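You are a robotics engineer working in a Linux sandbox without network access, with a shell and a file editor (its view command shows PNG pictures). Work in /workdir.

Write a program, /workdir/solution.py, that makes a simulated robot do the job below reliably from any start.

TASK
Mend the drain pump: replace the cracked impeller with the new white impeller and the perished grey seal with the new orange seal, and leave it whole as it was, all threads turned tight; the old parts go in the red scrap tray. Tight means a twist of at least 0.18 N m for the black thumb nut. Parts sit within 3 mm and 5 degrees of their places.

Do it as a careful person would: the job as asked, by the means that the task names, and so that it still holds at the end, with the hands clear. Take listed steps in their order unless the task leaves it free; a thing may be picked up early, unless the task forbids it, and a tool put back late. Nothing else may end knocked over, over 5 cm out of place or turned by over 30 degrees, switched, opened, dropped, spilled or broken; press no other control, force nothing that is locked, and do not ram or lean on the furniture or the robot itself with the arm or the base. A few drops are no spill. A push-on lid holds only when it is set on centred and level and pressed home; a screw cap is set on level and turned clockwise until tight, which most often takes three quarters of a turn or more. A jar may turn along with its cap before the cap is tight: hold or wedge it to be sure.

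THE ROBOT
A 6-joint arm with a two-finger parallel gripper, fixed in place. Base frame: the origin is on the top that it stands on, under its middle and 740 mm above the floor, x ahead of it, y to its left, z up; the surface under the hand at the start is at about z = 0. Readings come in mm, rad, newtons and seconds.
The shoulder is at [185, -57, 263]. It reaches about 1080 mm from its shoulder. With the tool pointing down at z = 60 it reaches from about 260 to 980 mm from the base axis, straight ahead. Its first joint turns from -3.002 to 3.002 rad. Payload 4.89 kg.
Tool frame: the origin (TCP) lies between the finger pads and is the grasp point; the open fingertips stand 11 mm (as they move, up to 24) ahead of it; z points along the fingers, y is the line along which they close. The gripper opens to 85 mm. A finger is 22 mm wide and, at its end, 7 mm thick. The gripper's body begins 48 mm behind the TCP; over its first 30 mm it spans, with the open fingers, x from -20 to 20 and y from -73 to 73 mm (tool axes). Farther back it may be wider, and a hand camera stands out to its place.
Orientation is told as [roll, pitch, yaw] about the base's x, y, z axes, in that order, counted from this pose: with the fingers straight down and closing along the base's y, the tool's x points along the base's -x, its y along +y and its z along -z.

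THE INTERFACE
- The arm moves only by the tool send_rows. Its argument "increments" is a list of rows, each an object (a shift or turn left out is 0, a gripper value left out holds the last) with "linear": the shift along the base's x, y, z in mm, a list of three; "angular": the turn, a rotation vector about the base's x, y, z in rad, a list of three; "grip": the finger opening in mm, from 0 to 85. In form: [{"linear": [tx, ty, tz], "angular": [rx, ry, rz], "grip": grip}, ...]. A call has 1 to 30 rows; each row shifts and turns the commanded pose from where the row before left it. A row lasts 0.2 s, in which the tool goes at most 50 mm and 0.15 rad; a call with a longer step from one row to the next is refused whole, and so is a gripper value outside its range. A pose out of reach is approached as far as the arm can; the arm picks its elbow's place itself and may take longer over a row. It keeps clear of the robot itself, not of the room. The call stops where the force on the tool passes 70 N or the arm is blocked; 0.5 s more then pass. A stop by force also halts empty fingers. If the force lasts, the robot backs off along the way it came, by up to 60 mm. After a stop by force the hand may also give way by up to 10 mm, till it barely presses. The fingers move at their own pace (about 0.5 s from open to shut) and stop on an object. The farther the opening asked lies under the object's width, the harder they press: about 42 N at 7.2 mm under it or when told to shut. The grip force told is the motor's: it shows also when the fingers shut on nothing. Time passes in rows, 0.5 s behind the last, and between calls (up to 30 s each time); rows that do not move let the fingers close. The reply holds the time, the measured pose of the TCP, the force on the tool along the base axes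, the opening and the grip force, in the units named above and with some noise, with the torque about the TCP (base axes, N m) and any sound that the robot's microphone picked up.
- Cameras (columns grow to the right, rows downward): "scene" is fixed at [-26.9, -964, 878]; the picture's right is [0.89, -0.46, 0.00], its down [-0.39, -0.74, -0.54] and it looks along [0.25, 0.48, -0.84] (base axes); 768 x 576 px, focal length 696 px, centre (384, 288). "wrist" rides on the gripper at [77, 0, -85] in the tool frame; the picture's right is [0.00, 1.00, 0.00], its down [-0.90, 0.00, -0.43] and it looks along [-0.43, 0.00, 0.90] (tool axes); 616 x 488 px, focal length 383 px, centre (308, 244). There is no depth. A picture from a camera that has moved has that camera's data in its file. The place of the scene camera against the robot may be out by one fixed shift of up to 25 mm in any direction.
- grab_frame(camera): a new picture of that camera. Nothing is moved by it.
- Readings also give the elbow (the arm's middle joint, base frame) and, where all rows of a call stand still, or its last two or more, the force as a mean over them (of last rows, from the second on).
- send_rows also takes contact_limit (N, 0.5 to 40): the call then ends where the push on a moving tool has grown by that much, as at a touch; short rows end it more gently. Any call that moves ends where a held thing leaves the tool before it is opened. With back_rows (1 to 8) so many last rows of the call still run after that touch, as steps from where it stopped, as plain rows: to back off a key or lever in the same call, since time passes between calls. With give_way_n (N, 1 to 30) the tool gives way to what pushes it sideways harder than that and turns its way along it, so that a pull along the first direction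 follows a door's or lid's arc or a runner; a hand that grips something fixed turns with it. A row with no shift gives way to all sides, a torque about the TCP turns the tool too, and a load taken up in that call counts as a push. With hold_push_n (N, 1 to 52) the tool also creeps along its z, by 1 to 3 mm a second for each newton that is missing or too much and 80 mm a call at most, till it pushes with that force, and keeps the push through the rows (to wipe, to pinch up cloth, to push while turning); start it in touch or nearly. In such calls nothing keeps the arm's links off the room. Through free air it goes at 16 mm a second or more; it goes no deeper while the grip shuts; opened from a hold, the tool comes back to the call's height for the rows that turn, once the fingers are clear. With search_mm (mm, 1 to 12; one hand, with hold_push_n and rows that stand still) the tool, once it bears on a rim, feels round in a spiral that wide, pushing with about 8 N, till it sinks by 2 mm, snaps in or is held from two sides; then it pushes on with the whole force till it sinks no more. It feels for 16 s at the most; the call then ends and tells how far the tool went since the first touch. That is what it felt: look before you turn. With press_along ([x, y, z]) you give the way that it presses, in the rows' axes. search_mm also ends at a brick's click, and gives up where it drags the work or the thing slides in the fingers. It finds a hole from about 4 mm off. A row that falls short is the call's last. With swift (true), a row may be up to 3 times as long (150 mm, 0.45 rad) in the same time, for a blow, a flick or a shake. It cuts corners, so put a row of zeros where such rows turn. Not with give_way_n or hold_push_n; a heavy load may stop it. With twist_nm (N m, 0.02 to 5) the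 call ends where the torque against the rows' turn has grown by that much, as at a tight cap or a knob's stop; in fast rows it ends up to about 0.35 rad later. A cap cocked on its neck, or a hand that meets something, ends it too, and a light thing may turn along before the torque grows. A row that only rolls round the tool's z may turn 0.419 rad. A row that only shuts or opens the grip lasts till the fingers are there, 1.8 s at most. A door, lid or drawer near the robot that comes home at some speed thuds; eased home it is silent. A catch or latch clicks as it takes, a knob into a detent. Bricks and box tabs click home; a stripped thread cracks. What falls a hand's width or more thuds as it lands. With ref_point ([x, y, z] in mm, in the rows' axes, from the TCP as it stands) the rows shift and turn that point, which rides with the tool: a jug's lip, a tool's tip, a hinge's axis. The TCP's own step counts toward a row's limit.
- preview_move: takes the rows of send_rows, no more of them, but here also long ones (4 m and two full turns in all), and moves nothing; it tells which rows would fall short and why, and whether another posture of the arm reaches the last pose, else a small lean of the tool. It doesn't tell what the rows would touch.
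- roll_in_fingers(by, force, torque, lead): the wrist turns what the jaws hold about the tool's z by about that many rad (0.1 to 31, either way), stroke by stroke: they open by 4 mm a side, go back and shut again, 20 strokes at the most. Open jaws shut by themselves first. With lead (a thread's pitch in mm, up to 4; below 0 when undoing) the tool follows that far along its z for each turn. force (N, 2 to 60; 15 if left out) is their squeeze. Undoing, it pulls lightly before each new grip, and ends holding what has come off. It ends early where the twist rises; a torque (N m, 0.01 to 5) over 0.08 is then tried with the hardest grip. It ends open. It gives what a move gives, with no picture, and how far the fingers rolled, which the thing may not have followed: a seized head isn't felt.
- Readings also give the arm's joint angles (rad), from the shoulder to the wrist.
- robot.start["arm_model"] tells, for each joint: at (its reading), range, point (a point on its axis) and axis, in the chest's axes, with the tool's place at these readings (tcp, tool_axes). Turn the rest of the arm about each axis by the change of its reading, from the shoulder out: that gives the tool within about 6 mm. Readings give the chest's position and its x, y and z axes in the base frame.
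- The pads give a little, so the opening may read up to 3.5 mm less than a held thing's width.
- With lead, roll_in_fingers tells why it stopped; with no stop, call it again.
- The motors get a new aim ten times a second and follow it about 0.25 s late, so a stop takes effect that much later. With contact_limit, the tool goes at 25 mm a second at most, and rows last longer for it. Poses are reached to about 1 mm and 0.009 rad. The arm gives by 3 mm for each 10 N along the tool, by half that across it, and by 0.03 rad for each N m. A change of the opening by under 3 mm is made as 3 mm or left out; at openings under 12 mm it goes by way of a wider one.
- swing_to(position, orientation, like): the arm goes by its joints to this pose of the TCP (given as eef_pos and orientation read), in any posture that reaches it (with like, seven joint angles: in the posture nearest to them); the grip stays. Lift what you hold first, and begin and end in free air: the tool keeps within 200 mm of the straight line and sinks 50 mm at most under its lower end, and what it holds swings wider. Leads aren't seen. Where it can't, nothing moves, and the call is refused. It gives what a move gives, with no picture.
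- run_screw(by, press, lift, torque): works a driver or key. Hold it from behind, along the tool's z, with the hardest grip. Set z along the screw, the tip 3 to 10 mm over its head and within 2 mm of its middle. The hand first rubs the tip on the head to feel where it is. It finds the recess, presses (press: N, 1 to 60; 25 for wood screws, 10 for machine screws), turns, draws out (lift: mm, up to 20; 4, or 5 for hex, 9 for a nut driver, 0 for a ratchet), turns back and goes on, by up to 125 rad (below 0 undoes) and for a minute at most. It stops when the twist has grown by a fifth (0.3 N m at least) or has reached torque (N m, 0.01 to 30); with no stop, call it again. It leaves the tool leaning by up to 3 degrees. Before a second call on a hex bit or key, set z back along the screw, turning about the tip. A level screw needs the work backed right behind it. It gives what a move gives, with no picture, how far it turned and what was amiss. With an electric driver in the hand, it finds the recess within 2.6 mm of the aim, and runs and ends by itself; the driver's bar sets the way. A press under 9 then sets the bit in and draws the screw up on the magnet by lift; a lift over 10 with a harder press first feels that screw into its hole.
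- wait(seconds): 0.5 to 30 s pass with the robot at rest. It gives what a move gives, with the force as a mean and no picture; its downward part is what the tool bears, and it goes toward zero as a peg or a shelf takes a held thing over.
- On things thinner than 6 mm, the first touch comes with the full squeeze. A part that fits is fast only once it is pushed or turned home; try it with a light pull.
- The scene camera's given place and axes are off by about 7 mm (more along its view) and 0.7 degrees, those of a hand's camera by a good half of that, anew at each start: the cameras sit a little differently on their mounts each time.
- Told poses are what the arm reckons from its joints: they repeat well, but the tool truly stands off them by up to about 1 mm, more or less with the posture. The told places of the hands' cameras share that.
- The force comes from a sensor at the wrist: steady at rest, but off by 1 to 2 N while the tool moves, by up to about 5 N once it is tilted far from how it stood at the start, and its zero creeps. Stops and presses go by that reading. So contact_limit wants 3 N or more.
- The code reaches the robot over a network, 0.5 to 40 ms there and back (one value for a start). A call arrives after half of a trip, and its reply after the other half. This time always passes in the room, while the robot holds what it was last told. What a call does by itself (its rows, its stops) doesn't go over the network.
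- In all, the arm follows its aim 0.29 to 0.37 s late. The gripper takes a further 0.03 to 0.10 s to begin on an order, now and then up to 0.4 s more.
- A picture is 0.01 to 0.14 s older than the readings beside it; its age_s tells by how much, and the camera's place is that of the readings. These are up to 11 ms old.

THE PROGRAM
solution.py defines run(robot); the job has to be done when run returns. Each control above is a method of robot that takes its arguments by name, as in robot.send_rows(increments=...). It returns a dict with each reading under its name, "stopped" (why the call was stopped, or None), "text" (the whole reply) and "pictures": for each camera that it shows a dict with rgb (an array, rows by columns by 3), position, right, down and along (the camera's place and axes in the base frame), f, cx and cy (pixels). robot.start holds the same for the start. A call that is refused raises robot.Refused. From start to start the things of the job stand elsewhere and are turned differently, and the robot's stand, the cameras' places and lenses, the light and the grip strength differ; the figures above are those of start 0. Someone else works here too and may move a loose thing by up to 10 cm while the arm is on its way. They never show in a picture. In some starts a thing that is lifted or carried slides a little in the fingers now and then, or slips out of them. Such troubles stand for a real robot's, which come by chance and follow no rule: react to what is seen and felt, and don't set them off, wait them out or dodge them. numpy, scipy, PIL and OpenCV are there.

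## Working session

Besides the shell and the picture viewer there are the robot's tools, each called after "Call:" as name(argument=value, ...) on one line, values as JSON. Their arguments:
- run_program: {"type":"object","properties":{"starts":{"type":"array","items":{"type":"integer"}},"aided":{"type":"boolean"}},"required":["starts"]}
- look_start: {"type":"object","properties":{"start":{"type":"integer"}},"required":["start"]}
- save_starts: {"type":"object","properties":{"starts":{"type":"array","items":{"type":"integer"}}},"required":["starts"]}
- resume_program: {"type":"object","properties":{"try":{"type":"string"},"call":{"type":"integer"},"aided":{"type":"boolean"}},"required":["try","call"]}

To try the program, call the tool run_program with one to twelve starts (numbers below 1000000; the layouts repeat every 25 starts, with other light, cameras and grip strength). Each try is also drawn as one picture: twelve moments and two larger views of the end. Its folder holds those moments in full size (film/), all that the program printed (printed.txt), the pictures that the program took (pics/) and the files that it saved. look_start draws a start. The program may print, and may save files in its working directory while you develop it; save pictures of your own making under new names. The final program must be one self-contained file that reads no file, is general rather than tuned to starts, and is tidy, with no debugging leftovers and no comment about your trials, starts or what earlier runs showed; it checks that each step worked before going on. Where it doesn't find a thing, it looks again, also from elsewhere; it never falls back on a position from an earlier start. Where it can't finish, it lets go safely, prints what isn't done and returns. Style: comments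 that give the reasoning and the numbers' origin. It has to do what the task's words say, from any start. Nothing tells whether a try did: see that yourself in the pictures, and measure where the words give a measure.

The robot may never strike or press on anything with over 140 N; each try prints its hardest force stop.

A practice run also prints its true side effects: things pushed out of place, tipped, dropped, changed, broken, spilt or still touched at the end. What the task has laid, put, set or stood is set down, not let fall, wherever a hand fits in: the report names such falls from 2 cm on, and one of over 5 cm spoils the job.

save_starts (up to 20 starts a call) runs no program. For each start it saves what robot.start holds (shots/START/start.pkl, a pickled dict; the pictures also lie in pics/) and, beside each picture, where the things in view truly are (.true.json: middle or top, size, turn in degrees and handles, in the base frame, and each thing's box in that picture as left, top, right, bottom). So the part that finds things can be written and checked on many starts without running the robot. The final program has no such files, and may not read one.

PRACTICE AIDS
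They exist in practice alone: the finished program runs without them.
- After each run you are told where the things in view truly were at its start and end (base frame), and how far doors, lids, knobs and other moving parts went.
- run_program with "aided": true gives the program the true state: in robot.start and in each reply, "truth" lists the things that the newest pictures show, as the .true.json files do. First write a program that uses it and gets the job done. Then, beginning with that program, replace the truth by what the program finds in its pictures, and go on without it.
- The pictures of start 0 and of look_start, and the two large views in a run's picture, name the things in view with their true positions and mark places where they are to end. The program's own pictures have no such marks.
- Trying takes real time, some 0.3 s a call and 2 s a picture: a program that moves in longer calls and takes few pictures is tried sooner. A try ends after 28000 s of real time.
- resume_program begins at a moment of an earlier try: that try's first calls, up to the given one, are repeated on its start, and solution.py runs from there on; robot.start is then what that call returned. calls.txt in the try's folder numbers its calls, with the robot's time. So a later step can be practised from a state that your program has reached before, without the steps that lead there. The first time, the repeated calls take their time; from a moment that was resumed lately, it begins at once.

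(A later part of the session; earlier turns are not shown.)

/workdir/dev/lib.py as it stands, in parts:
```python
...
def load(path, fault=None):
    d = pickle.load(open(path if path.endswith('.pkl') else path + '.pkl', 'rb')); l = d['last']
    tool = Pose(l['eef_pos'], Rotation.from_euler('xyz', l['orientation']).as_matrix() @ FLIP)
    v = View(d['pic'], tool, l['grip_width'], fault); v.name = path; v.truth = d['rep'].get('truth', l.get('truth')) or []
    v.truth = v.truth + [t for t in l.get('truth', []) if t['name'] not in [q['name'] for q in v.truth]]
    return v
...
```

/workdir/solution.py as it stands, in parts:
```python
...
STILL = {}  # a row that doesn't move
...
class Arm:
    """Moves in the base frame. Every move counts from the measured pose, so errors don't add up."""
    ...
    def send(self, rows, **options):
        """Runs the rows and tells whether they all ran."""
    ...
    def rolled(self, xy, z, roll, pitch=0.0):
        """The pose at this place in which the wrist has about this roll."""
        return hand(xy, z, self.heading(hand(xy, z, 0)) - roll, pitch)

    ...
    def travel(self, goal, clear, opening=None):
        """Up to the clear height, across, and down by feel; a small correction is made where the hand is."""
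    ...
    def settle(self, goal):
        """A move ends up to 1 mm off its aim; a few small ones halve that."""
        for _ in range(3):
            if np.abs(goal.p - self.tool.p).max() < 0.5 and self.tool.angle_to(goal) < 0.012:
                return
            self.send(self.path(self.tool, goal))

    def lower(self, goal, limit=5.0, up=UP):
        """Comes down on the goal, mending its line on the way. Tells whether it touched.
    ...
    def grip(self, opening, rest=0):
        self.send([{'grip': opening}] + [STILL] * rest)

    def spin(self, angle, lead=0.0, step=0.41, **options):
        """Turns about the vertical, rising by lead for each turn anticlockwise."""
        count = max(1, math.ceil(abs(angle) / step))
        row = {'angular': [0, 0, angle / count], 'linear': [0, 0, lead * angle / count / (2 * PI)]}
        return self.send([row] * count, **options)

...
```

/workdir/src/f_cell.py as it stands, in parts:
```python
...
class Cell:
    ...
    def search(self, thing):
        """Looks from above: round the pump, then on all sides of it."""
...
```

```bash
cd /workdir && cat dev/e10.py dev/e11.py | cut -c1-200; cut -c1-190 runs/014_start0/printed.txt | tail -75
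```

```text
def T(a, name):
    return truth(a.last, name)[0]
def tq(a, n=3):
    v = [a.r.wait(seconds=0.5)['torque'][2] for _ in range(n)]
    print('   twist', v)
    return np.mean(v)
def nz(a, st):
    return [t for t in a.last['truth'] if 'nut' in t['name'] and np.hypot(*(np.array(t['centre'][:2]) - st)) < 10][0]['centre'][2]
def run(robot):
    a = Arm(robot)
    S = [(232.9, -420.2), (258.8, -524.9)]
    a.move([*S[0], 185]); a.to_yaw(0.25)
    src, st = (249.9, -240.4), S[1]
    a.move([*src, 185], down(0.25), grip=40); a.move([*src, 80], tail=1)
    fine(a, [*src, 38.5]); a.grip(24, 2)
    a.move([*src, 185]); a.move([*st, 185]); a.to_j7(-2.85)
    fine(a, [*st, 160]); a.tr('nut')
    a.move([*st, 145], contact_limit=3, step=1.0); a.tr('nut')
    for k in range(7):
        if k: a.grip(24, 1)
        rep = a.rows(a.spin_rows(-5.7, -0.907), 'turn', twist_nm=0.15); a.tr('nut', 'chamber')
        a.rows([{'grip': 34}]); a.to_j7(-2.85); a.sync()
        a.move([*st, nz(a, st) + 19.5])
    for n, lim in [(1, 0.12), (0, 0.12), (1, 0.2), (0, 0.2), (0, 0.3), (0, 0.4), (0, 0.5)]:
        st = S[n]
        if np.hypot(*(a.p[:2] - st)) > 5:
            a.move([*a.p[:2], 175], grip=36); a.move([*st, 175]); fine(a, [*st, 144])
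        a.rows([{'grip': 36}]); a.to_j7(-2.0); a.grip(0, 2); a.tr('nut', 'chamber')
        print('LIM', n, lim)
        a.rows(a.spin_rows(-2.4, -0.38, 0.08), 'tight', twist_nm=lim); a.tr('nut', 'chamber', 'motor'); print(a.last['stopped'])
        tq(a, 2)
        a.rows([{'grip': 36}]); a.sync()
def tq(a, n=3):
    v = [a.r.wait(seconds=0.5)['torque'][2] for _ in range(n)]
    print('   twist', v)
    return np.mean(v)
def nz(a, st):
    return [t for t in a.last['truth'] if 'nut' in t['name'] and np.hypot(*(np.array(t['centre'][:2]) - st)) < 10][0]['centre'][2]
def run(robot):
    a = Arm(robot)
    S = [(232.9, -420.2), (258.8, -524.9)]
    a.move([*S[0], 185]); a.to_yaw(0.25)
    src, st = (249.9, -240.4), S[1]
    a.move([*src, 185], down(-1.5), grip=40); a.move([*src, 80], tail=1)
    fine(a, [*src, 38.5]); a.grip(24, 2)
    a.move([*src, 185]); a.move([*st, 185]); a.to_j7(-2.85)
    fine(a, [*st, 160]); a.tr('nut')
    a.move([*st, 145], contact_limit=3, step=1.0); a.tr('nut')
    for k in range(9):
        if k: a.grip(24, 1)
        rep = a.rows(a.spin_rows(-5.7, -0.907), 'turn', twist_nm=0.15); a.tr('nut', 'chamber')
        a.rows([{'grip': 34}]); a.to_j7(-2.85); a.sync()
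        a.move([*st, nz(a, st) + 19.5])
        if rep['stopped']: break
    for n, lim in [(0, 0.15), (0, 0.2), (0, 0.25), (0, 0.3), (1, 0.2), (1, 0.3), (0, 0.3)]:
        st = S[n]
        if np.hypot(*(a.p[:2] - st)) > 5:
            a.move([*a.p[:2], 175], grip=36); a.move([*st, 175]); fine(a, [*st, 144])
        a.rows([{'grip': 36}]); a.to_j7(-2.8); a.grip(0, 2); a.tr('nut', 'chamber')
        print('LIM', n, lim)
        for i in range(2):
            rep = a.rows(a.spin_rows(-2.7, -0.43, 0.09 if lim < 0.25 else 0.04)[:30], 'tight', twist_nm=lim); a.tr('nut', 'chamber', 'motor')
            if rep['stopped']: break
        a.rows([{'grip': 36}]); a.sync(); a.tr('nut')
    a.to_j7(0)
    rep = robot.roll_in_fingers(by=2.0, force=30, torque=0.3, lead=1.0); a.note(rep); print(rep['text']); a.sync(); a.tr('nut', 'chamber', 'motor')
   TRUTH [('pump motor', [246.0, -473.0, 70.0], -76.0, 0), ('pump chamber', [232.0, -476.0, 110.0], -77.0, 1), ('ck thumb nut', [233.0, -420.0, 126.0], -80.0, 0), ('ck thumb nut', [259.0, -5
stopped in row 2: the torque grew by the amount asked; the commanded pose is now the measured one
   twist [-0.03, -0.03]
rows t=575.6 w177 [258.4, -525.0, 146.4] [0.0, -0.003, 0.53] F [-0.07, 0.69, -0.08] T [-0.1, 0.0, 0.0] g 35.5 0.1 j7 -1.983  
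move t=576.5 w178 [258.6, -525.0, 174.6] [0.0, -0.003, 0.53] F [0.0, 0.0, -0.7] T [-0.02, 0.0, 0.0] g 35.5 0.1 j7 -1.983  
move t=577.8 w179 [233.4, -420.3, 175.2] [-0.004, -0.003, 0.531] F [0.1, 0.3, -0.2] T [-0.04, 0.0, 0.02] g 35.5 0.0 j7 -2.012  
move t=578.7 w179 [233.0, -420.0, 144.0] [0.002, -0.003, 0.53] F [0.2, 0.0, 0.2] T [-0.01, -0.01, 0.02] g 35.5 0.0 j7 -2.012  
rows t=579.6 w180 [233.1, -420.0, 144.0] [0.0, -0.003, 0.53] F [0.26, 0.16, 0.13] T [-0.03, 0.0, 0.01] g 35.5 0.0 j7 -2.012  
spin t=580.5 w181 [233.1, -420.0, 144.0] [0.0, -0.003, 0.517] F [0.1, 0.3, 0.4] T [-0.05, -0.02, 0.03] g 35.5 0.1 j7 -1.998  
grip t=581.7 w184 [233.0, -420.0, 144.1] [0.0, -0.003, 0.515] F [-0.02, 0.56, 0.71] T [-0.11, -0.05, 0.03] g 26.3 41.8 j7 -1.997  
   TRUTH [('pump chamber', [232.0, -476.0, 110.0], -77.0, 1), ('ck thumb nut', [233.0, -420.0, 126.0], -80.0, 0), ('ck thumb nut', [259.0, -525.0, 127.0], 65.0, 0)]
LIM 0 0.12
tight t=582.6 w187 [233.1, -419.9, 143.9] [-0.002, -0.005, 0.485] F [0.9, 0.5, 0.1] T [-0.03, -0.03, -0.51] g 25.9 41.9 j7 -1.967 stopped in row 2: the torque grew by the amount asked; the c
   TRUTH [('pump motor', [246.0, -473.0, 70.0], -76.0, 0), ('pump chamber', [232.0, -476.0, 110.0], -77.0, 1), ('ck thumb nut', [233.0, -420.0, 126.0], -79.0, 0), ('ck thumb nut', [259.0, -5
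stopped in row 2: the torque grew by the amount asked; the commanded pose is now the measured one
   twist [-0.15, -0.02]
rows t=585.7 w196 [233.1, -419.9, 143.9] [-0.002, -0.003, 0.508] F [0.08, 0.03, -0.28] T [-0.01, -0.03, 0.02] g 35.9 0.0 j7 -1.99  
move t=586.6 w197 [233.0, -419.8, 175.5] [-0.003, -0.003, 0.508] F [0.1, 0.3, -0.7] T [-0.05, 0.0, 0.02] g 35.9 0.1 j7 -1.99  
move t=587.9 w198 [258.7, -524.9, 174.6] [0.0, -0.003, 0.509] F [-0.1, 0.2, 0.2] T [-0.05, -0.02, 0.02] g 35.9 0.1 j7 -1.96  
move t=588.8 w198 [258.6, -525.0, 144.4] [-0.002, -0.003, 0.508] F [-0.1, 0.0, 0.0] T [-0.02, -0.04, 0.02] g 35.9 0.1 j7 -1.96  
fine t=589.6 w199 [258.6, -525.0, 143.6] [-0.002, -0.003, 0.508] F [0.0, 0.0, -0.1] T [-0.01, -0.01, 0.02] g 35.9 0.0 j7 -1.96  
fine t=590.5 w199 [258.6, -525.0, 143.9] [-0.002, -0.003, 0.508] F [0.1, -0.1, 0.1] T [0.0, 0.0, 0.03] g 35.9 0.1 j7 -1.96  
rows t=591.4 w200 [258.6, -525.0, 143.8] [-0.002, -0.003, 0.508] F [0.05, -0.11, -0.12] T [0.01, 0.01, 0.02] g 35.9 0.0 j7 -1.96  
spin t=592.3 w201 [258.6, -525.0, 143.8] [-0.002, -0.004, 0.552] F [-0.3, -0.1, 0.5] T [0.02, -0.05, 0.01] g 35.9 0.0 j7 -2.004  
grip t=593.6 w204 [258.5, -524.9, 143.9] [-0.002, -0.004, 0.552] F [-0.66, 0.62, 0.91] T [-0.01, -0.07, 0.0] g 26.6 42.6 j7 -2.004  
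   TRUTH [('pump chamber', [232.0, -476.0, 110.0], -77.0, 1), ('ck thumb nut', [233.0, -420.0, 126.0], -77.0, 0), ('ck thumb nut', [259.0, -525.0, 127.0], 66.0, 0)]
LIM 1 0.2
tight t=601.2 w226 [258.6, -524.8, 143.6] [0.002, -0.001, -1.199] F [1.2, 1.4, 0.2] T [-0.1, 0.2, -0.08] g 26.6 42.0 j7 -0.251 stopped in row 23: the torque grew by the amount asked; the com
   TRUTH [('pump motor', [246.0, -473.0, 70.0], -76.0, 0), ('pump chamber', [232.0, -476.0, 110.0], -77.0, 0), ('ck thumb nut', [233.0, -420.0, 126.0], -77.0, 0), ('ck thumb nut', [259.0, -5
stopped in row 23: the torque grew by the amount asked; the commanded pose is now the measured one
   twist [0.02, 0.05]
rows t=604.4 w234 [258.6, -524.8, 143.6] [0.002, -0.002, -1.19] F [-0.15, 0.1, 0.33] T [-0.03, -0.02, 0.01] g 36.3 0.0 j7 -0.26  
move t=605.2 w234 [258.6, -524.6, 174.7] [0.002, -0.004, -1.192] F [-0.2, -0.1, -0.7] T [0.02, -0.04, 0.0] g 36.3 0.0 j7 -0.26  
move t=606.5 w235 [232.6, -419.8, 174.7] [0.002, -0.005, -1.19] F [0.0, -0.3, -0.2] T [0.04, -0.01, 0.02] g 36.3 0.1 j7 -0.291  
move t=607.4 w236 [232.9, -420.3, 144.2] [0.002, -0.002, -1.19] F [0.3, -0.2, -0.1] T [0.03, 0.03, 0.01] g 36.3 0.0 j7 -0.29  
rows t=608.3 w237 [232.9, -420.3, 144.3] [0.002, -0.002, -1.19] F [0.18, -0.16, 0.06] T [0.01, -0.02, 0.02] g 36.3 0.1 j7 -0.29  
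spin t=610.0 w238 [233.0, -420.5, 144.1] [0.003, -0.002, 0.525] F [-0.1, 0.3, 0.0] T [-0.05, -0.03, 0.02] g 36.3 0.1 j7 -2.005  
grip t=611.2 w241 [232.8, -420.2, 144.1] [0.003, -0.002, 0.525] F [-0.62, 1.31, 0.49] T [-0.18, -0.11, 0.0] g 26.3 41.7 j7 -2.005  
   TRUTH [('pump chamber', [232.0, -476.0, 110.0], -77.0, 0), ('ck thumb nut', [233.0, -420.0, 126.0], -77.0, 0), ('ck thumb nut', [259.0, -525.0, 127.0], -34.0, 0)]
LIM 0 0.2
tight t=612.1 w244 [232.7, -420.2, 143.9] [0.0, -0.002, 0.49] F [-0.5, 0.0, 0.0] T [-0.04, -0.01, -0.46] g 25.9 41.3 j7 -1.972 stopped in row 2: the torque grew by the amount asked; the comm
   TRUTH [('pump motor', [246.0, -473.0, 70.0], -76.0, 0), ('pump chamber', [232.0, -476.0, 110.0], -77.0, 0), ('ck thumb nut', [233.0, -420.0, 126.0], -77.0, 0), ('ck thumb nut', [259.0, -5
stopped in row 2: the torque grew by the amount asked; the commanded pose is now the measured one
   twist [-0.15, 0.0]
rows t=615.2 w252 [232.7, -420.3, 143.9] [0.002, -0.002, 0.513] F [-0.04, -0.35, -0.25] T [-0.01, 0.04, 0.01] g 35.9 0.1 j7 -1.995  
rows t=616.1 w253 [232.7, -420.2, 143.9] [0.002, -0.002, 0.513] F [0.41, 0.11, 0.11] T [-0.03, 0.01, 0.02] g 35.9 0.0 j7 -1.995  
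spin t=617.0 w254 [232.7, -420.2, 143.9] [0.002, -0.002, 0.522] F [0.5, 0.2, 0.1] T [-0.03, 0.05, 0.01] g 35.9 0.0 j7 -2.004  
grip t=618.3 w257 [232.8, -420.2, 144.0] [0.002, -0.002, 0.522] F [0.41, 0.52, 0.62] T [-0.17, -0.05, -0.05] g 25.9 42.3 j7 -2.004  
   TRUTH [('pump chamber', [232.0, -476.0, 110.0], -77.0, 0), ('ck thumb nut', [233.0, -420.0, 126.0], -76.0, 0), ('ck thumb nut', [259.0, -525.0, 127.0], -34.0, 0)]
LIM 0 0.3
tight t=619.2 w260 [232.8, -420.1, 143.8] [-0.002, -0.003, 0.494] F [0.1, 0.1, 0.2] T [-0.06, -0.09, -0.41] g 25.9 41.4 j7 -1.977 stopped in row 2: the torque grew by the amount asked; the c
   TRUTH [('pump motor', [246.0, -473.0, 70.0], -76.0, 0), ('pump chamber', [232.0, -476.0, 110.0], -77.0, 0), ('ck thumb nut', [233.0, -420.0, 126.0], -76.0, 0), ('ck thumb nut', [259.0, -5
stopped in row 2: the torque grew by the amount asked; the commanded pose is now the measured one
   twist [-0.12, -0.08]
rows t=622.3 w268 [232.8, -420.2, 143.7] [-0.002, -0.004, 0.513] F [-0.32, 0.11, -0.2] T [0.02, -0.06, 0.03] g 35.9 0.0 j7 -1.995  
rows t=623.1 w269 [232.8, -420.1, 143.7] [-0.002, -0.004, 0.513] F [-0.33, 0.22, 0.16] T [-0.06, -0.09, 0.02] g 35.9 0.1 j7 -1.995  
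spin t=624.0 w269 [232.8, -420.2, 143.7] [-0.002, -0.004, 0.52] F [-0.1, 0.1, -0.1] T [-0.02, -0.04, 0.01] g 35.9 0.1 j7 -2.004  
grip t=625.3 w273 [232.8, -420.1, 143.7] [-0.002, -0.004, 0.522] F [-0.14, 0.27, 0.46] T [0.12, 0.12, 0.16] g 25.9 41.5 j7 -2.004  
   TRUTH [('pump chamber', [232.0, -476.0, 110.0], -77.0, 0), ('ck thumb nut', [233.0, -420.0, 126.0], -75.0, 0), ('ck thumb nut', [259.0, -525.0, 127.0], -34.0, 0)]
LIM 0 0.4
tight t=626.2 w276 [232.5, -420.3, 143.2] [-0.003, -0.003, 0.485] F [0.2, 0.3, -0.3] T [-0.07, -0.03, -0.33] g 25.9 41.4 j7 -1.969 stopped in row 3: the torque grew by the amount asked; the 
   TRUTH [('pump motor', [246.0, -473.0, 70.0], -76.0, 0), ('pump chamber', [232.0, -476.0, 110.0], -77.0, 0), ('ck thumb nut', [233.0, -420.0, 126.0], -76.0, 0), ('ck thumb nut', [259.0, -5
stopped in row 3: the torque grew by the amount asked; the commanded pose is now the measured one
   twist [-0.07, -0.02]
rows t=629.3 w284 [232.6, -420.3, 143.7] [-0.004, -0.005, 0.503] F [-0.19, 0.05, -0.48] T [0.01, -0.04, 0.0] g 35.9 0.0 j7 -1.986  
rows t=630.2 w285 [232.6, -420.2, 143.7] [-0.004, -0.005, 0.503] F [-0.2, 0.11, -0.24] T [-0.04, -0.05, 0.01] g 35.9 0.0 j7 -1.986  
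spin t=631.1 w285 [232.6, -420.2, 143.6] [-0.003, -0.005, 0.516] F [0.0, 0.0, -0.2] T [0.0, -0.03, 0.01] g 35.9 0.1 j7 -2.0  
grip t=632.4 w289 [232.6, -420.2, 143.7] [-0.003, -0.005, 0.518] F [-0.2, 0.25, 0.3] T [0.13, 0.14, 0.09] g 25.9 41.8 j7 -2.002  
   TRUTH [('pump chamber', [232.0, -476.0, 110.0], -77.0, 0), ('ck thumb nut', [233.0, -420.0, 126.0], -75.0, 0), ('ck thumb nut', [259.0, -525.0, 127.0], -34.0, 0)]
LIM 0 0.5
tight t=633.4 w292 [232.7, -420.1, 143.1] [-0.005, -0.005, 0.454] F [-0.2, 0.1, -0.6] T [-0.05, -0.11, -0.23] g 26.3 41.1 j7 -1.937 stopped in row 3: the torque grew by the amount asked; the
   TRUTH [('pump motor', [246.0, -473.0, 70.0], -76.0, 0), ('pump chamber', [232.0, -476.0, 110.0], -77.0, 1), ('ck thumb nut', [233.0, -420.0, 126.0], -76.0, 0), ('ck thumb nut', [259.0, -5
stopped in row 3: the torque grew by the amount asked; the commanded pose is now the measured one
   twist [-0.09, -0.01]
rows t=636.5 w300 [232.7, -420.2, 143.7] [-0.005, -0.005, 0.47] F [-0.3, 0.35, -0.77] T [-0.09, -0.04, 0.01] g 35.9 0.1 j7 -1.953  
```

```bash
cd /workdir && cut -c1-170 runs/016_start0/printed.txt | tail -135 | awk 'NR<=135' | sed -E 's/ +/ /g' | cut -c1-150 | head -100
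```

```text
move t=469.1 w1 [232.2, -419.9, 185.0] [-0.007, 0.0, 1.367] F [-0.4, 0.2, -0.6] T [-0.04, -0.08, 0.02] g 34.4 0.0 j7 -2.852 
spin t=470.4 w2 [233.0, -420.3, 185.3] [-0.003, 0.0, 0.248] F [-0.1, 0.3, -0.1] T [-0.06, -0.05, 0.01] g 34.4 0.0 j7 -1.73 
move t=471.3 w2 [233.0, -420.3, 185.3] [-0.003, 0.0, 0.25] F [-0.2, 0.2, 0.1] T [-0.04, -0.06, 0.01] g 34.4 0.0 j7 -1.73 
move t=474.6 w5 [249.3, -240.8, 185.0] [0.0, -0.001, -1.498] F [-0.4, -0.2, 0.0] T [0.04, -0.08, 0.01] g 40.3 0.2 j7 0.141 
move t=476.1 w6 [249.3, -240.7, 80.2] [0.0, -0.001, -1.498] F [0.5, -0.3, 0.5] T [0.03, 0.05, 0.03] g 40.3 0.1 j7 0.14 
move t=477.0 w6 [249.6, -241.1, 39.1] [0.0, 0.0, -1.498] F [-0.1, 0.0, 0.3] T [-0.02, -0.05, 0.03] g 40.3 0.0 j7 0.141 
fine t=477.8 w7 [249.7, -240.1, 38.1] [0.0, -0.001, -1.498] F [-0.4, 0.2, 0.2] T [-0.02, -0.08, 0.03] g 40.3 0.2 j7 0.141 
fine t=478.7 w8 [249.7, -240.3, 38.2] [0.0, -0.001, -1.498] F [-0.4, 0.0, 0.3] T [0.01, -0.08, 0.02] g 40.3 0.1 j7 0.141 
grip t=480.2 w10 [249.7, -240.2, 38.2] [0.0, -0.001, -1.498] F [-0.37, 0.02, 0.48] T [0.03, -0.11, 0.02] g 26.3 20.4 j7 0.141 
move t=481.7 w12 [250.0, -239.9, 185.2] [0.0, -0.001, -1.498] F [-0.1, 0.1, -0.3] T [-0.02, -0.01, 0.01] g 26.3 19.9 j7 0.143 
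move t=483.8 w14 [259.5, -524.8, 184.9] [0.002, 0.0, -1.498] F [0.1, 0.5, 0.1] T [-0.07, 0.01, 0.01] g 26.3 20.2 j7 0.049 
spin t=485.9 w17 [259.5, -524.8, 185.1] [0.0, 0.002, 1.393] F [-0.3, 0.3, -0.8] T [-0.06, -0.08, 0.01] g 26.3 20.2 j7 -2.841 
move t=486.7 w18 [259.4, -525.1, 160.1] [0.0, 0.002, 1.401] F [-0.1, -0.2, 0.1] T [0.01, -0.03, 0.02] g 26.3 20.3 j7 -2.848 
fine t=487.6 w19 [258.6, -524.5, 159.9] [0.0, 0.002, 1.401] F [0.1, -0.1, 0.2] T [0.0, 0.0, 0.03] g 26.3 19.7 j7 -2.852 
fine t=488.5 w20 [258.7, -524.5, 159.9] [0.0, 0.002, 1.401] F [0.0, 0.0, 0.4] T [-0.01, -0.02, 0.02] g 26.3 20.1 j7 -2.852 
 TRUTH [('ck thumb nut', [233.0, -420.0, 127.0], -113.0, 0), ('ck thumb nut', [259.0, -525.0, 140.0], 150.0, 0)]
move t=491.3 w26 [258.7, -524.8, 152.2] [0.0, 0.002, 1.401] F [-0.4, 0.1, 0.4] T [-0.03, -0.05, 0.0] g 26.3 20.0 j7 -2.85 stopped in row 11: the force
 TRUTH [('ck thumb nut', [233.0, -420.0, 127.0], -113.0, 0), ('ck thumb nut', [259.0, -525.0, 132.0], 150.0, 0)]
turn t=495.2 w38 [258.6, -525.0, 151.4] [0.004, -0.003, 1.986] F [0.6, 0.9, 3.4] T [0.02, 0.08, 0.05] g 26.3 19.7 j7 2.848 
 TRUTH [('pump chamber', [233.0, -477.0, 110.0], -76.0, 0), ('ck thumb nut', [233.0, -420.0, 127.0], -113.0, 0), ('ck thumb nut', [259.0, -525.0, 131.
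rows t=496.8 w39 [258.6, -525.0, 150.9] [0.004, -0.003, 1.984] F [0.0, 0.21, 0.27] T [-0.04, -0.03, 0.02] g 33.7 0.1 j7 2.85 
spin t=500.2 w42 [258.8, -524.5, 150.4] [0.003, 0.002, 1.4] F [0.3, -0.1, 0.5] T [-0.01, 0.0, 0.03] g 33.7 0.0 j7 -2.848 
move t=501.1 w42 [258.9, -524.6, 150.5] [0.003, 0.002, 1.4] F [0.1, 0.0, 0.4] T [-0.01, -0.01, 0.02] g 33.7 0.1 j7 -2.847 
grip t=502.4 w46 [258.9, -524.7, 150.6] [0.003, 0.002, 1.398] F [-0.87, 0.3, 0.46] T [0.01, -0.03, 0.0] g 25.9 20.5 j7 -2.847 
turn t=505.9 w57 [258.8, -525.1, 149.6] [0.005, -0.002, 1.983] F [-0.4, 0.1, 0.1] T [-0.02, 0.0, 0.03] g 25.9 20.5 j7 2.854 
 TRUTH [('pump chamber', [233.0, -477.0, 110.0], -76.0, 0), ('ck thumb nut', [233.0, -420.0, 127.0], -113.0, 0), ('ck thumb nut', [259.0, -525.0, 130.
rows t=507.4 w59 [258.8, -525.1, 149.6] [0.005, -0.002, 1.981] F [0.04, -0.07, -0.04] T [-0.03, -0.03, 0.01] g 34.4 0.1 j7 2.855 
spin t=510.9 w61 [259.3, -525.5, 149.1] [0.002, 0.0, 1.404] F [0.1, 0.0, 0.1] T [-0.01, -0.02, 0.0] g 34.4 0.2 j7 -2.852 
move t=511.8 w62 [258.4, -524.9, 150.0] [0.002, 0.002, 1.404] F [-0.2, -0.3, -0.2] T [0.03, -0.04, 0.0] g 34.4 0.0 j7 -2.852 
grip t=513.1 w65 [258.8, -524.7, 150.2] [0.0, 0.002, 1.404] F [0.48, -0.4, 0.0] T [0.0, 0.01, 0.02] g 26.3 20.0 j7 -2.854 
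turn t=516.6 w76 [258.7, -525.0, 149.2] [0.0, 0.0, 1.984] F [0.0, 0.4, 2.8] T [0.03, -0.14, 0.05] g 26.3 19.9 j7 2.848 
 TRUTH [('pump chamber', [233.0, -477.0, 110.0], -76.0, 0), ('ck thumb nut', [233.0, -420.0, 127.0], -113.0, 0), ('ck thumb nut', [259.0, -525.0, 129.
rows t=517.7 w78 [258.9, -524.7, 148.0] [0.0, 0.0, 1.983] F [0.19, -0.13, 0.64] T [0.03, -0.01, 0.04] g 34.4 0.0 j7 2.85 
spin t=521.2 w80 [258.9, -524.6, 148.0] [0.003, 0.0, 1.405] F [0.2, -0.6, -0.7] T [0.1, 0.01, 0.01] g 34.4 0.0 j7 -2.854 
move t=522.1 w80 [259.0, -524.7, 149.2] [0.003, 0.0, 1.405] F [0.1, -0.5, -0.8] T [0.06, 0.0, 0.01] g 34.4 0.0 j7 -2.852 
grip t=523.4 w84 [259.0, -524.7, 149.4] [0.003, 0.0, 1.405] F [0.08, -0.45, -0.5] T [0.06, -0.03, 0.01] g 26.3 19.5 j7 -2.854 
turn t=527.3 w96 [258.9, -524.7, 148.2] [0.002, 0.001, 1.986] F [0.4, 0.0, 2.8] T [-0.02, -0.01, 0.02] g 26.3 20.2 j7 2.847 
 TRUTH [('pump chamber', [233.0, -477.0, 110.0], -76.0, 0), ('ck thumb nut', [233.0, -420.0, 127.0], -113.0, 0), ('ck thumb nut', [259.0, -525.0, 128.
rows t=528.9 w97 [258.7, -524.6, 147.2] [0.002, 0.001, 1.986] F [0.04, -0.27, 0.11] T [0.01, -0.02, 0.01] g 33.7 0.1 j7 2.848 
spin t=532.4 w99 [258.7, -524.6, 147.5] [0.002, -0.002, 1.4] F [0.2, -0.2, -0.3] T [0.0, 0.01, 0.0] g 33.7 0.0 j7 -2.85 
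move t=533.2 w100 [258.7, -524.6, 147.5] [0.002, -0.002, 1.4] F [0.0, -0.2, -0.4] T [0.01, -0.02, 0.0] g 33.7 0.1 j7 -2.848 
grip t=534.5 w103 [258.8, -524.9, 147.7] [0.0, -0.004, 1.4] F [0.65, 0.51, 0.1] T [-0.01, 0.01, 0.02] g 26.6 20.1 j7 -2.85 
turn t=538.4 w116 [258.7, -524.8, 146.8] [0.0, -0.002, 1.983] F [-0.3, 0.3, 3.3] T [0.02, -0.06, 0.03] g 26.6 20.5 j7 2.85 
 TRUTH [('pump chamber', [233.0, -477.0, 110.0], -76.0, 0), ('ck thumb nut', [233.0, -420.0, 127.0], -113.0, 0), ('ck thumb nut', [259.0, -525.0, 127.
rows t=539.5 w118 [258.5, -525.0, 145.6] [0.0, -0.002, 1.981] F [-0.11, 0.19, 1.2] T [0.0, -0.04, 0.02] g 34.0 0.1 j7 2.854 
spin t=543.0 w121 [258.3, -525.5, 146.0] [0.002, -0.002, 1.407] F [0.2, 0.2, -0.1] T [-0.05, 0.0, 0.03] g 34.0 0.0 j7 -2.855 
move t=543.9 w121 [258.8, -524.6, 145.9] [0.002, -0.002, 1.405] F [0.0, -0.4, 0.0] T [0.04, -0.03, 0.02] g 34.0 0.2 j7 -2.854 
grip t=545.1 w125 [258.7, -524.6, 146.1] [0.002, -0.002, 1.405] F [-0.13, -0.32, -0.17] T [0.04, -0.05, 0.02] g 26.6 19.4 j7 -2.854 
turn t=549.0 w139 [258.4, -524.6, 145.2] [0.002, -0.002, 1.982] F [-2.7, 1.3, 0.8] T [-0.01, 0.0, 0.03] g 26.6 20.5 j7 2.852 
 TRUTH [('pump chamber', [233.0, -477.0, 110.0], -76.0, 0), ('ck thumb nut', [233.0, -420.0, 127.0], -113.0, 0), ('ck thumb nut', [259.0, -525.0, 127.
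rows t=550.1 w140 [258.9, -524.7, 145.2] [0.002, -0.002, 1.988] F [-0.5, 0.23, 0.22] T [-0.01, 0.01, 0.02] g 34.0 0.1 j7 2.847 
spin t=553.6 w143 [259.2, -524.5, 144.9] [0.001, 0.002, 1.401] F [0.4, 0.2, 0.3] T [-0.04, 0.06, 0.02] g 34.0 0.0 j7 -2.848 
move t=554.5 w144 [258.7, -525.3, 147.0] [0.001, 0.002, 1.399] F [0.2, 0.0, 0.1] T [-0.01, 0.01, 0.01] g 34.0 0.0 j7 -2.848 
grip t=555.8 w148 [258.8, -525.2, 147.0] [0.001, 0.002, 1.399] F [0.2, -0.04, 0.27] T [-0.02, -0.01, 0.01] g 26.6 20.4 j7 -2.848 
turn t=558.6 w159 [258.9, -524.8, 146.2] [0.002, 0.004, -2.717] F [-0.1, -1.4, -0.2] T [0.04, -0.05, 0.0] g 25.9 18.3 j7 1.265 stopped in row 12: the 
 TRUTH [('pump chamber', [233.0, -477.0, 110.0], -76.0, 0), ('ck thumb nut', [233.0, -420.0, 127.0], -113.0, 0), ('ck thumb nut', [259.0, -525.0, 126.
rows t=559.7 w161 [258.9, -524.8, 146.2] [0.002, 0.004, -2.664] F [-0.11, 0.54, -0.09] T [-0.1, -0.02, 0.02] g 34.4 0.2 j7 1.213 
spin t=562.4 w162 [258.9, -524.8, 146.2] [-0.004, 0.003, 1.396] F [0.1, 0.5, 0.1] T [-0.09, 0.0, 0.02] g 34.4 0.0 j7 -2.847 
move t=563.3 w163 [258.9, -524.7, 146.2] [-0.004, 0.003, 1.396] F [0.1, 0.4, -0.2] T [-0.09, 0.0, 0.01] g 34.4 0.0 j7 -2.847 
move t=564.2 w164 [258.9, -524.5, 175.2] [-0.004, 0.003, 1.395] F [-0.1, 0.4, -0.1] T [-0.06, -0.04, 0.0] g 34.4 0.1 j7 -2.847 
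move t=565.5 w165 [233.3, -420.7, 175.2] [-0.006, 0.005, 1.395] F [0.0, 0.1, 0.2] T [0.0, 0.0, 0.0] g 34.4 0.1 j7 -2.876 
move t=566.4 w165 [233.2, -420.3, 143.9] [-0.004, 0.003, 1.396] F [-0.1, 0.6, 0.1] T [-0.09, -0.02, 0.02] g 34.4 0.1 j7 -2.876 
rows t=567.2 w166 [233.2, -420.3, 144.0] [-0.004, 0.003, 1.395] F [0.02, 0.55, 0.29] T [-0.1, -0.02, 0.02] g 34.4 0.0 j7 -2.876 
spin t=568.1 w166 [233.2, -420.3, 144.0] [-0.004, 0.003, 1.325] F [0.2, 0.0, 0.8] T [-0.01, 0.0, 0.03] g 34.4 0.1 j7 -2.805 
grip t=569.4 w170 [233.1, -420.3, 144.0] [-0.003, 0.004, 1.323] F [-0.5, 0.06, 0.98] T [0.03, -0.01, 0.02] g 26.3 41.8 j7 -2.805 
 TRUTH [('pump chamber', [233.0, -477.0, 110.0], -76.0, 0), ('ck thumb nut', [233.0, -420.0, 127.0], -113.0, 0), ('ck thumb nut', [259.0, -525.0, 126.
LIM 0 0.15
tight t=577.0 w196 [233.1, -419.8, 143.5] [-0.002, 0.005, -1.291] F [-0.6, -1.0, 0.3] T [0.02, -0.08, 0.0] g 26.3 41.8 j7 -0.187 
 TRUTH [('pump motor', [246.0, -473.0, 70.0], -76.0, 0), ('pump chamber', [233.0, -477.0, 110.0], -76.0, 0), ('ck thumb nut', [233.0, -420.0, 126.0], 
tight t=580.6 w208 [233.3, -419.9, 143.4] [0.0, 0.008, -2.082] F [-0.1, 2.8, 0.1] T [-0.13, -0.15, -0.11] g 26.3 41.9 j7 0.6 stopped in row 10: the to
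 TRUTH [('pump motor', [246.0, -473.0, 70.0], -76.0, 0), ('pump chamber', [233.0, -477.0, 110.0], -76.0, 0), ('ck thumb nut', [233.0, -420.0, 126.0], 
rows t=582.8 w211 [233.1, -419.7, 142.1] [0.0, 0.008, -2.074] F [0.06, 0.06, -0.4] T [0.05, -0.04, 0.02] g 35.9 0.1 j7 0.59 
 TRUTH [('ck thumb nut', [233.0, -420.0, 126.0], 51.0, 0), ('ck thumb nut', [259.0, -525.0, 126.0], 133.0, 0)]
rows t=583.7 w212 [233.1, -419.7, 142.1] [0.0, 0.008, -2.074] F [-0.03, -0.25, -0.13] T [0.03, -0.06, 0.03] g 35.9 0.0 j7 0.59 
spin t=586.1 w214 [233.1, -419.3, 141.7] [-0.004, 0.009, 1.313] F [-0.3, -0.2, -0.1] T [0.02, -0.06, 0.0] g 35.9 0.0 j7 -2.791 
grip t=587.4 w217 [233.1, -419.2, 142.0] [-0.002, 0.01, 1.311] F [-0.31, -0.2, -0.08] T [-0.11, -0.33, -0.1] g 26.6 41.6 j7 -2.789 
 TRUTH [('pump chamber', [233.0, -477.0, 110.0], -76.0, 0), ('ck thumb nut', [233.0, -420.0, 126.0], 51.0, 0), ('ck thumb nut', [259.0, -525.0, 126.0]
LIM 0 0.2
tight t=588.5 w220 [233.1, -419.2, 141.9] [-0.002, 0.011, 1.213] F [0.1, -0.6, 0.4] T [0.15, 0.33, -0.14] g 26.6 41.8 j7 -2.69 stopped in row 3: the t
 TRUTH [('pump motor', [246.0, -473.0, 70.0], -76.0, 0), ('pump chamber', [233.0, -477.0, 110.0], -76.0, 0), ('ck thumb nut', [233.0, -420.0, 126.0], 
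rows t=589.6 w222 [233.1, -419.2, 141.9] [-0.002, 0.011, 1.225] F [0.21, -0.04, 0.09] T [0.01, -0.01, 0.02] g 36.3 0.1 j7 -2.704 
 TRUTH [('ck thumb nut', [233.0, -420.0, 126.0], 46.0, 0), ('ck thumb nut', [259.0, -525.0, 126.0], 133.0, 0)]
rows t=590.5 w223 [233.1, -419.2, 141.9] [-0.002, 0.011, 1.225] F [0.25, -0.09, 0.04] T [-0.01, 0.0, 0.02] g 36.3 0.1 j7 -2.704 
spin t=591.4 w224 [233.1, -419.2, 141.8] [-0.002, 0.01, 1.323] F [0.0, 0.0, 0.1] T [-0.01, 0.0, 0.0] g 36.3 0.1 j7 -2.801 
grip t=592.7 w227 [233.1, -419.2, 141.9] [-0.002, 0.01, 1.323] F [-0.3, 0.06, 0.55] T [0.03, 0.36, 0.06] g 26.6 41.9 j7 -2.801 
 TRUTH [('pump chamber', [233.0, -477.0, 110.0], -76.0, 0), ('ck thumb nut', [233.0, -420.0, 126.0], 46.0, 0), ('ck thumb nut', [259.0, -525.0, 126.0]
LIM 0 0.25
tight t=597.9 w243 [233.5, -419.2, 141.8] [0.0, 0.01, 0.784] F [0.5, 1.0, 0.8] T [0.01, 0.09, -0.3] g 25.9 41.5 j7 -2.258 stopped in row 15: the torqu
 TRUTH [('pump motor', [246.0, -473.0, 70.0], -76.0, 0), ('pump chamber', [233.0, -477.0, 110.0], -76.0, 0), ('ck thumb nut', [233.0, -420.0, 126.0], 
rows t=598.9 w245 [233.5, -419.2, 141.8] [0.0, 0.011, 0.794] F [0.24, 0.19, -0.22] T [-0.04, 0.02, 0.03] g 35.9 0.1 j7 -2.267 
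 TRUTH [('ck thumb nut', [233.0, -420.0, 126.0], 30.0, 0), ('ck thumb nut', [259.0, -525.0, 126.0], 133.0, 0)]
rows t=599.8 w246 [233.5, -419.2, 141.8] [0.0, 0.011, 0.794] F [0.18, 0.25, -0.22] T [-0.05, 0.0, 0.04] g 35.9 0.1 j7 -2.267 
spin t=600.9 w247 [233.7, -419.1, 141.6] [-0.002, 0.01, 1.328] F [0.2, 0.3, 0.0] T [-0.05, 0.0, 0.01] g 35.9 0.1 j7 -2.805 
grip t=602.2 w251 [233.3, -419.1, 141.6] [0.0, 0.01, 1.326] F [-1.24, 0.53, 0.54] T [-0.15, -0.22, 0.01] g 25.9 41.2 j7 -2.805 
 TRUTH [('pump chamber', [233.0, -477.0, 110.0], -76.0, 0), ('ck thumb nut', [233.0, -420.0, 126.0], 30.0, 0), ('ck thumb nut', [259.0, -525.0, 126.0]
LIM 0 0.3
tight t=603.2 w254 [233.3, -419.1, 141.6] [0.0, 0.011, 1.307] F [0.4, -0.1, 0.5] T [0.06, 0.15, -0.31] g 25.9 41.6 j7 -2.786 stopped in row 3: the tor
 TRUTH [('pump motor', [246.0, -473.0, 70.0], -76.0, 0), ('pump chamber', [233.0, -477.0, 110.0], -76.0, 0), ('ck thumb nut', [233.0, -420.0, 126.0], 
rows t=604.3 w256 [233.3, -419.1, 141.6] [0.0, 0.011, 1.318] F [0.26, -0.09, 0.19] T [0.01, 0.0, 0.02] g 35.9 0.0 j7 -2.794 
 TRUTH [('ck thumb nut', [233.0, -420.0, 126.0], 30.0, 0), ('ck thumb nut', [259.0, -525.0, 126.0], 133.0, 0)]
```

```bash
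cd /workdir && cat > /tmp/st3.py <<'E'
import re,glob,sys,ast,math
for d in sorted(glob.glob('/workdir/runs/'+sys.argv[1])):
    try: L=open(d+'/log.txt').read().split('\n')
    except: continue
    nuts={}; out={}; cur=None; phase=None
    def near(p):
        best=min(nuts.items(),key=lambda kv:math.dist(kv[0],p[:2])) if nuts else None
        return best[1] if best and math.dist(best[0],p[:2])<6 else None
    tool=None; ev=[]
    for i,l in enumerate(L):
        m=re.search(r'\. \d+r \[(.*?)\]',l)
        if m: tool=[float(x) for x in m[1].split(',')]
        if 'TRUTH black thumb nut' in l:
            for c,y,t in ast.literal_eval(l.split('nut ',1)[1]):
                for k in [k for k in nuts if math.dist(k,c[:2])<5]: del nuts[k]
                nuts[tuple(c[:2])]=(c[2],y)
        m=re.search(r'> (run_down|wrench|inspect|unscrew|put_on|lift) ?(first|second)?',l)
        if m:
            if cur and cur[0] in('wrench','run_down','unscrew'): out.setdefault(cur[1],[]).append((cur[0][0],near(tool)))
            cur=(m[1],m[2])
            if m[1]=='run_down': out.setdefault(m[2],[]).append(('set',near(tool)))
    for k,v in out.items():
        s=[x for x in v if x[0]=='set' and x[1]]
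        if not s: continue
        y0=s[-1][1][1]
        print(d[-11:].ljust(11),k.ljust(6),' '.join('%s z%d %4.0f'%(a,b[0],(y0-b[1]+180)%360-180) for a,b in v if b and a=='w'))
E
python3 /tmp/st3.py '02[02]*'
```

```text
022_start15 first  
022_start17 first  w z126   36 w z126   36 w z126   36
022_start17 second w z126  -15 w z126   16 w z126   23
022_start18 first  w z126   66 w z126   67 w z126   67
022_start18 second w z126 -141 w z126  -10 w z126    1
022_start19 first  w z126   38 w z126   39 w z126   39 w z126   40 w z126   41
022_start19 second w z126  -29 w z126  -29 w z126  -10 w z126    6 w z126   20
022_start20 first  w z126   61 w z126   68 w z126   77 w z126   76 w z126   76
022_start20 second w z127 -167 w z127 -167 w z127  134 w z126  -34 w z126  -35
022_start21 first  w z126   83 w z126   83 w z126   83
022_start21 second w z126  -61 w z126   -5 w z126   -5
022_start22 first  
022_start23 first  w z126   40 w z126   40 w z126   41
022_start23 second w z126  -28 w z126    6 w z126   19
022_start24 first  w z126   37 w z126   37 w z126   37
022_start24 second w z126  -34 w z126   15 w z126   15
/022_start3 first  w z126   65 w z126   66 w z126   66
/022_start3 second w z126  -75 w z126  -21 w z126    2
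/022_start8 first  w z126   38 w z126   38 w z126   38
/022_start8 second w z126  -13 w z126    6 w z126   20
/022_start9 first  w z126   37 w z126   37 w z126   37
/022_start9 second w z126  -24 w z126    0 w z126    4
```

```bash
cd /workdir && for r in 025_start25 027_start46; do echo == $r; n=$(grep -n '> tighten' runs/$r/log.txt | cut -d: -f1); tail -n +$((n-2)) runs/$r/log.txt | grep -E 'tighten|wrench| 10r |twist_nm|^.{20} +\. 1r' | sed -E 's/^ *([0-9]+) +([0-9.]+) w *[0-9]+ +/\1 \2 /; s/, /,/g' | cut -c1-150 | grep -v ' 1r ' | head -8; done; grep -n 'truth' dev/base.py | head; python3 - <<'E'
import pickle
f=open('/workdir/runs/022_start17/views.pkl','rb')
for i in range(30): d=pickle.load(f)
for t in d['truth']: print(t)
E
```

```text
== 025_start25
533 868.8 . 14r [232.8,-419.8,147.5] [0.0,-0.004,1.953] F[-0.1,0.2,3.1] Tz0.04 g26.8/20 j2.85  {'twist_nm': 0.15} 
534 869.9 > tighten 
534 869.9 > wrench first thumb nut 0.15 0.15
546 892.1 . 10r [259.2,-524.3,145.9] [0.004,-0.005,1.401] F[-0.16,-0.18,0.64] Tz0.03 g26.4/50 j-2.85   
547 898.6 . 30r [258.4,-525.1,145.0] [0.007,-0.006,-2.796] F[-0.1,-0.7,0.1] Tz-0.07 g26.4/51 j1.35 in row 30: the torque grew by the amount asked; the
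548 899.6 > wrench second thumb nut 0.15 0.15
560 919.9 . 10r [233.2,-420.5,146.4] [0.0,0.004,1.37] F[-2.65,0.07,0.61] Tz0.01 g26.8/51 j-2.85   
561 923.0 . 30r [233.0,-420.3,146.3] [0.002,0.003,0.029] F[0.1,0.1,0.1] Tz-0.07 g26.8/51 j-1.51 in row 10: the torque grew by the amount asked; the  {
== 027_start46
492 789.9 . 14r [329.4,-359.0,147.0] [0.002,0.003,2.206] F[1.1,0.3,0.4] Tz-0.02 g26.4/21 j2.85  {'twist_nm': 0.15} 
493 790.9 > tighten 
493 790.9 > wrench first thumb nut 0.15 0.15
505 812.5 . 10r [322.7,-466.9,146.6] [-0.002,0.007,1.536] F[-0.48,-0.14,0.81] Tz0.00 g26.8/42 j-2.85   
506 819.0 . 30r [322.6,-467.2,145.9] [0.0,0.001,-2.667] F[-0.4,-0.9,-0.3] Tz-0.16 g26.8/43 j1.35 in row 29: the torque grew by the amount asked; the  
507 820.0 > wrench second thumb nut 0.15 0.15
519 839.9 . 10r [329.6,-359.4,146.0] [0.002,0.0,1.625] F[-1.23,0.3,0.2] Tz0.02 g26.8/43 j-2.85   
520 847.6 . 30r [329.6,-359.6,145.5] [0.0,0.0,-1.59] F[0.0,0.5,1.9] Tz-0.17 g26.8/42 j0.36 in row 22: the torque grew by the amount asked; the  {'twis
20:              {k: v for k, v in rep.items() if not k.startswith('stopped') and k not in ('stopped', 'text', 'clock', 'eef_pos', 'orientation', 'contact_force', 'mean force', 'torque', 'grip_width', 'grip_force', 'joint angles', 'elbow', 'chest position', 'chest axes', 'truth', 'pictures', "joints allow a turn about the tool's z of")} or '')
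68:        print('   TRUTH', [(t['name'][-12:], t.get('centre'), t.get('yaw'), t.get('tilt')) for t in s.last['truth'] if any(n in t['name'] for n in names)])
69:def truth(rep, name):
70:    return [t for t in rep['truth'] if t['name'] == name]
{'name': 'pump motor', 'centre': [346.0, -428.0, 70.0], 'size': [170.0, 120.0, 122.0], 'yaw': -115.0, 'tilt': 0, 'foot_top_z': [9.0, 131.0]}
{'name': 'new orange seal', 'centre': [419.0, -228.0, 15.0], 'size': [56.0, 56.0, 12.0], 'yaw': 43.0, 'tilt': 0, 'foot_top_z': [9.0, 21.0]}
{'name': 'grey pump chamber', 'centre': [100.0, -444.0, 35.0], 'size': [132.0, 93.0, 70.0], 'yaw': 27.0, 'tilt': 0, 'foot_top_z': [0.0, 70.0]}
{'name': 'new white impeller', 'centre': [319.0, -199.0, 21.0], 'size': [38.0, 38.0, 24.0], 'yaw': 173.0, 'tilt': 0, 'foot_top_z': [9.0, 34.0]}
{'name': 'black thumb nut', 'centre': [418.0, -576.0, 18.0], 'size': [27.0, 27.0, 18.0], 'yaw': -53.0, 'tilt': 0, 'foot_top_z': [9.0, 27.0]}
{'name': 'black thumb nut', 'centre': [232.0, -353.0, 18.0], 'size': [27.0, 27.0, 18.0], 'yaw': -52.0, 'tilt': 0, 'foot_top_z': [9.0, 27.0]}
{'name': 'cracked impeller', 'centre': [299.0, -727.0, 25.0], 'size': [38.0, 38.0, 24.0], 'yaw': -90.0, 'tilt': 0, 'foot_top_z': [13.0, 38.0]}
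{'name': 'perished grey seal', 'centre': [294.0, -661.0, 139.0], 'size': [56.0, 56.0, 12.0], 'yaw': -120.0, 'tilt': 0, 'foot_top_z': [133.0, 146.0]}
{'name': 'tray', 'top': [297.0, -689.0, 13.0], 'size': [144.0, 114.0], 'yaw': -85.0}
{'name': 'red scrap tray', 'centre': [297.0, -689.0, 23.0], 'size': [150.0, 120.0, 28.0], 'yaw': -85.0, 'tilt': 0, 'foot_top_z': [9.0, 37.0]}
{'name': 'pump repair board', 'centre': [329.0, -476.0, 5.0], 'size': [740.0, 310.0, 9.0], 'yaw': -85.0, 'tilt': 0, 'foot_top_z': [0.0, 9.0]}
{'name': 'drain pump leaflet', 'centre': [595.0, -424.0, 133.0], 'size': [420.0, 193.0, 265.0], 'yaw': -85.0, 'tilt': 0, 'foot_top_z': [0.0, 265.0]}
```

```bash
cd /workdir && cp -r src dev/src_027 && cat > dev/x0.py <<'E'


class Spy:
    def __init__(s, r): s.r = r; s.start = r.start; s.Refused = r.Refused; s.last = r.start; s.T = {}
    def __getattr__(s, n):
        def call(**k):
            s.last = getattr(s.r, n)(**k); return s.last
        return call
def nuts(r, xy=None):
    v = [(t['centre'], t['yaw']) for t in r.last.get('truth', []) if 'nut' in t['name']]
    if xy is None: return v
    v = [q for q in v if math.dist(q[0][:2], xy[:2]) < 10]
    return (v[0][1], v[0][0][2]) if v else None
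def cham(r): return [(t['centre'], t['yaw'], t['tilt']) for t in r.last.get('truth', []) if 'chamber' in t['name']]
def to_nut(arm, xy, roll, z=146):
    arm.grip(38)
    if np.linalg.norm(arm.tool.p[:2] - xy) > 5:
        arm.travel(arm.rolled(xy, z + 35, roll), 200); arm.lower(arm.rolled(xy, z, roll))
    elif abs(arm.roll - roll) > 0.1: arm.spin(arm.roll - roll)
    arm.settle(arm.rolled(xy, z, roll)); arm.grip(0); arm.send([STILL] * 10)
def say(r, arm, xy, tag=''):
    print('%-10s roll %6.1f nut %s Tz %5.2f T %s F %s g%.1f %s' % (tag, math.degrees(arm.roll), nuts(r, xy), arm.twist, r.last['torque'][:2], np.round(arm.force, 1), arm.opening, (arm.stopped or '')[8:24]), cham(r))
E
cat > dev/x1.py <<'E'
def run(robot):
    r = Spy(robot); arm = Arm(r)
    A, B = np.array([258.8, -524.7]), np.array([233.1, -420.4])
    to_nut(arm, B, -2.85); say(r, arm, B, 'B')
    for lim in (0.05, 0.08, 0.11, 0.14, 0.17, 0.2, 0.23, 0.26, 0.3, 0.35, 0.4):
        for k in range(5):
            arm.spin(-0.6, 1.0, 0.02, twist_nm=lim); say(r, arm, B, 'lim %.2f' % lim)
            if arm.stopped: break
        arm.send([STILL] * 12); say(r, arm, B, '   rest')
    to_nut(arm, A, -2.85); say(r, arm, A, 'A')
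    arm.spin(-3.2, 1.0, 0.2); say(r, arm, A, 'A')
    for k in range(22):
        arm.spin(-0.08, 1.0, 0.04); say(r, arm, A, 'step')
        if arm.twist < -0.4: break
    for k in range(16):
        arm.spin(0.1, 1.0, 0.05); say(r, arm, A, 'back')
    arm.grip(38)
E
cat src/[a-e]_*.py dev/x0.py dev/x1.py > solution.py
```

```text
(no output)
```

Call:
resume_program(try="025_start25", call=534, aided=true)

```text
start 25: the program crashed; ended at 870 s after 0 calls; force stops 0; side effects: none; picture: runs/028_start25/film.png
truly, at the start (base frame, mm): pump motor middle [246.0, -473.0, 70.0], turned -76.0 degrees; new orange seal middle [366.0, -293.0, 15.0], turned -47.0 degrees; grey pump chamber middle [233.0, -476.0, 110.0], turned -76.0 degrees; new white impeller middle [128.0, -357.0, 21.0], turned -79.0 degrees; black thumb nut middle [233.0, -420.0, 126.0], turned -76.0 degrees; black thumb nut middle [259.0, -525.0, 126.0], turned -76.0 degrees; tray top [192.0, -734.0, 13.0], turned -94.0 degrees; red scrap tray middle [192.0, -734.0, 23.0], turned -94.0 degrees
truly, at the end (base frame, mm): pump motor middle [246.0, -473.0, 70.0], turned -76.0 degrees; new orange seal middle [246.0, -473.0, 81.0], turned 178.0 degrees; grey pump chamber middle [232.0, -471.0, 110.0], turned -93.0 degrees; new white impeller middle [246.0, -473.0, 100.0], turned -76.0 degrees; black thumb nut middle [233.0, -420.0, 127.0], turned 46.0 degrees; black thumb nut middle [259.0, -525.0, 127.0], turned -48.0 degrees; cracked impeller middle [189.0, -773.0, 25.0], turned -90.0 degrees; perished grey seal middle [195.0, -705.0, 19.0], turned 28.0 degrees; tray top [192.0, -734.0, 13.0], turned -94.0 degrees; pump repair board middle [257.0, -528.0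, 5.0], turned -94.0 degrees; drain pump leaflet middle [527.0, -518.0, 133.0], turned -94.0 degrees; red scrap tray middle [192.0, -734.0, 23.0], turned -94.0 degrees
Traceback (most recent call last):
  File "solution.py", line 1008, in run
    r = Spy(robot); arm = Arm(r)
                          ~~~^^^
  File "solution.py", line 795, in __init__
    self.mount = self.tool.inverse() * View(start['pictures']['wrist']).told
                                            ~~~~~~~~~~~~~~~~~^^^^^^^^^
KeyError: 'wrist'
```

```bash
cd /workdir && python3 - <<'E'
p='dev/x0.py'; s=open(p).read()
s=s.replace("s.last = r.start; s.T = {}","s.last = r.start; s.start = dict(r.start, pictures=r.grab_frame(camera='wrist')['pictures'])")
open(p,'w').write(s)
E
cat src/[a-e]_*.py dev/x0.py dev/x1.py > solution.py; grep -n "def __init__(s, r)" solution.py
```

```text
988:    def __init__(s, r): s.r = r; s.start = r.start; s.Refused = r.Refused; s.last = r.start; s.start = dict(r.start, pictures=r.grab_frame(camera='wrist')['pictures'])
```

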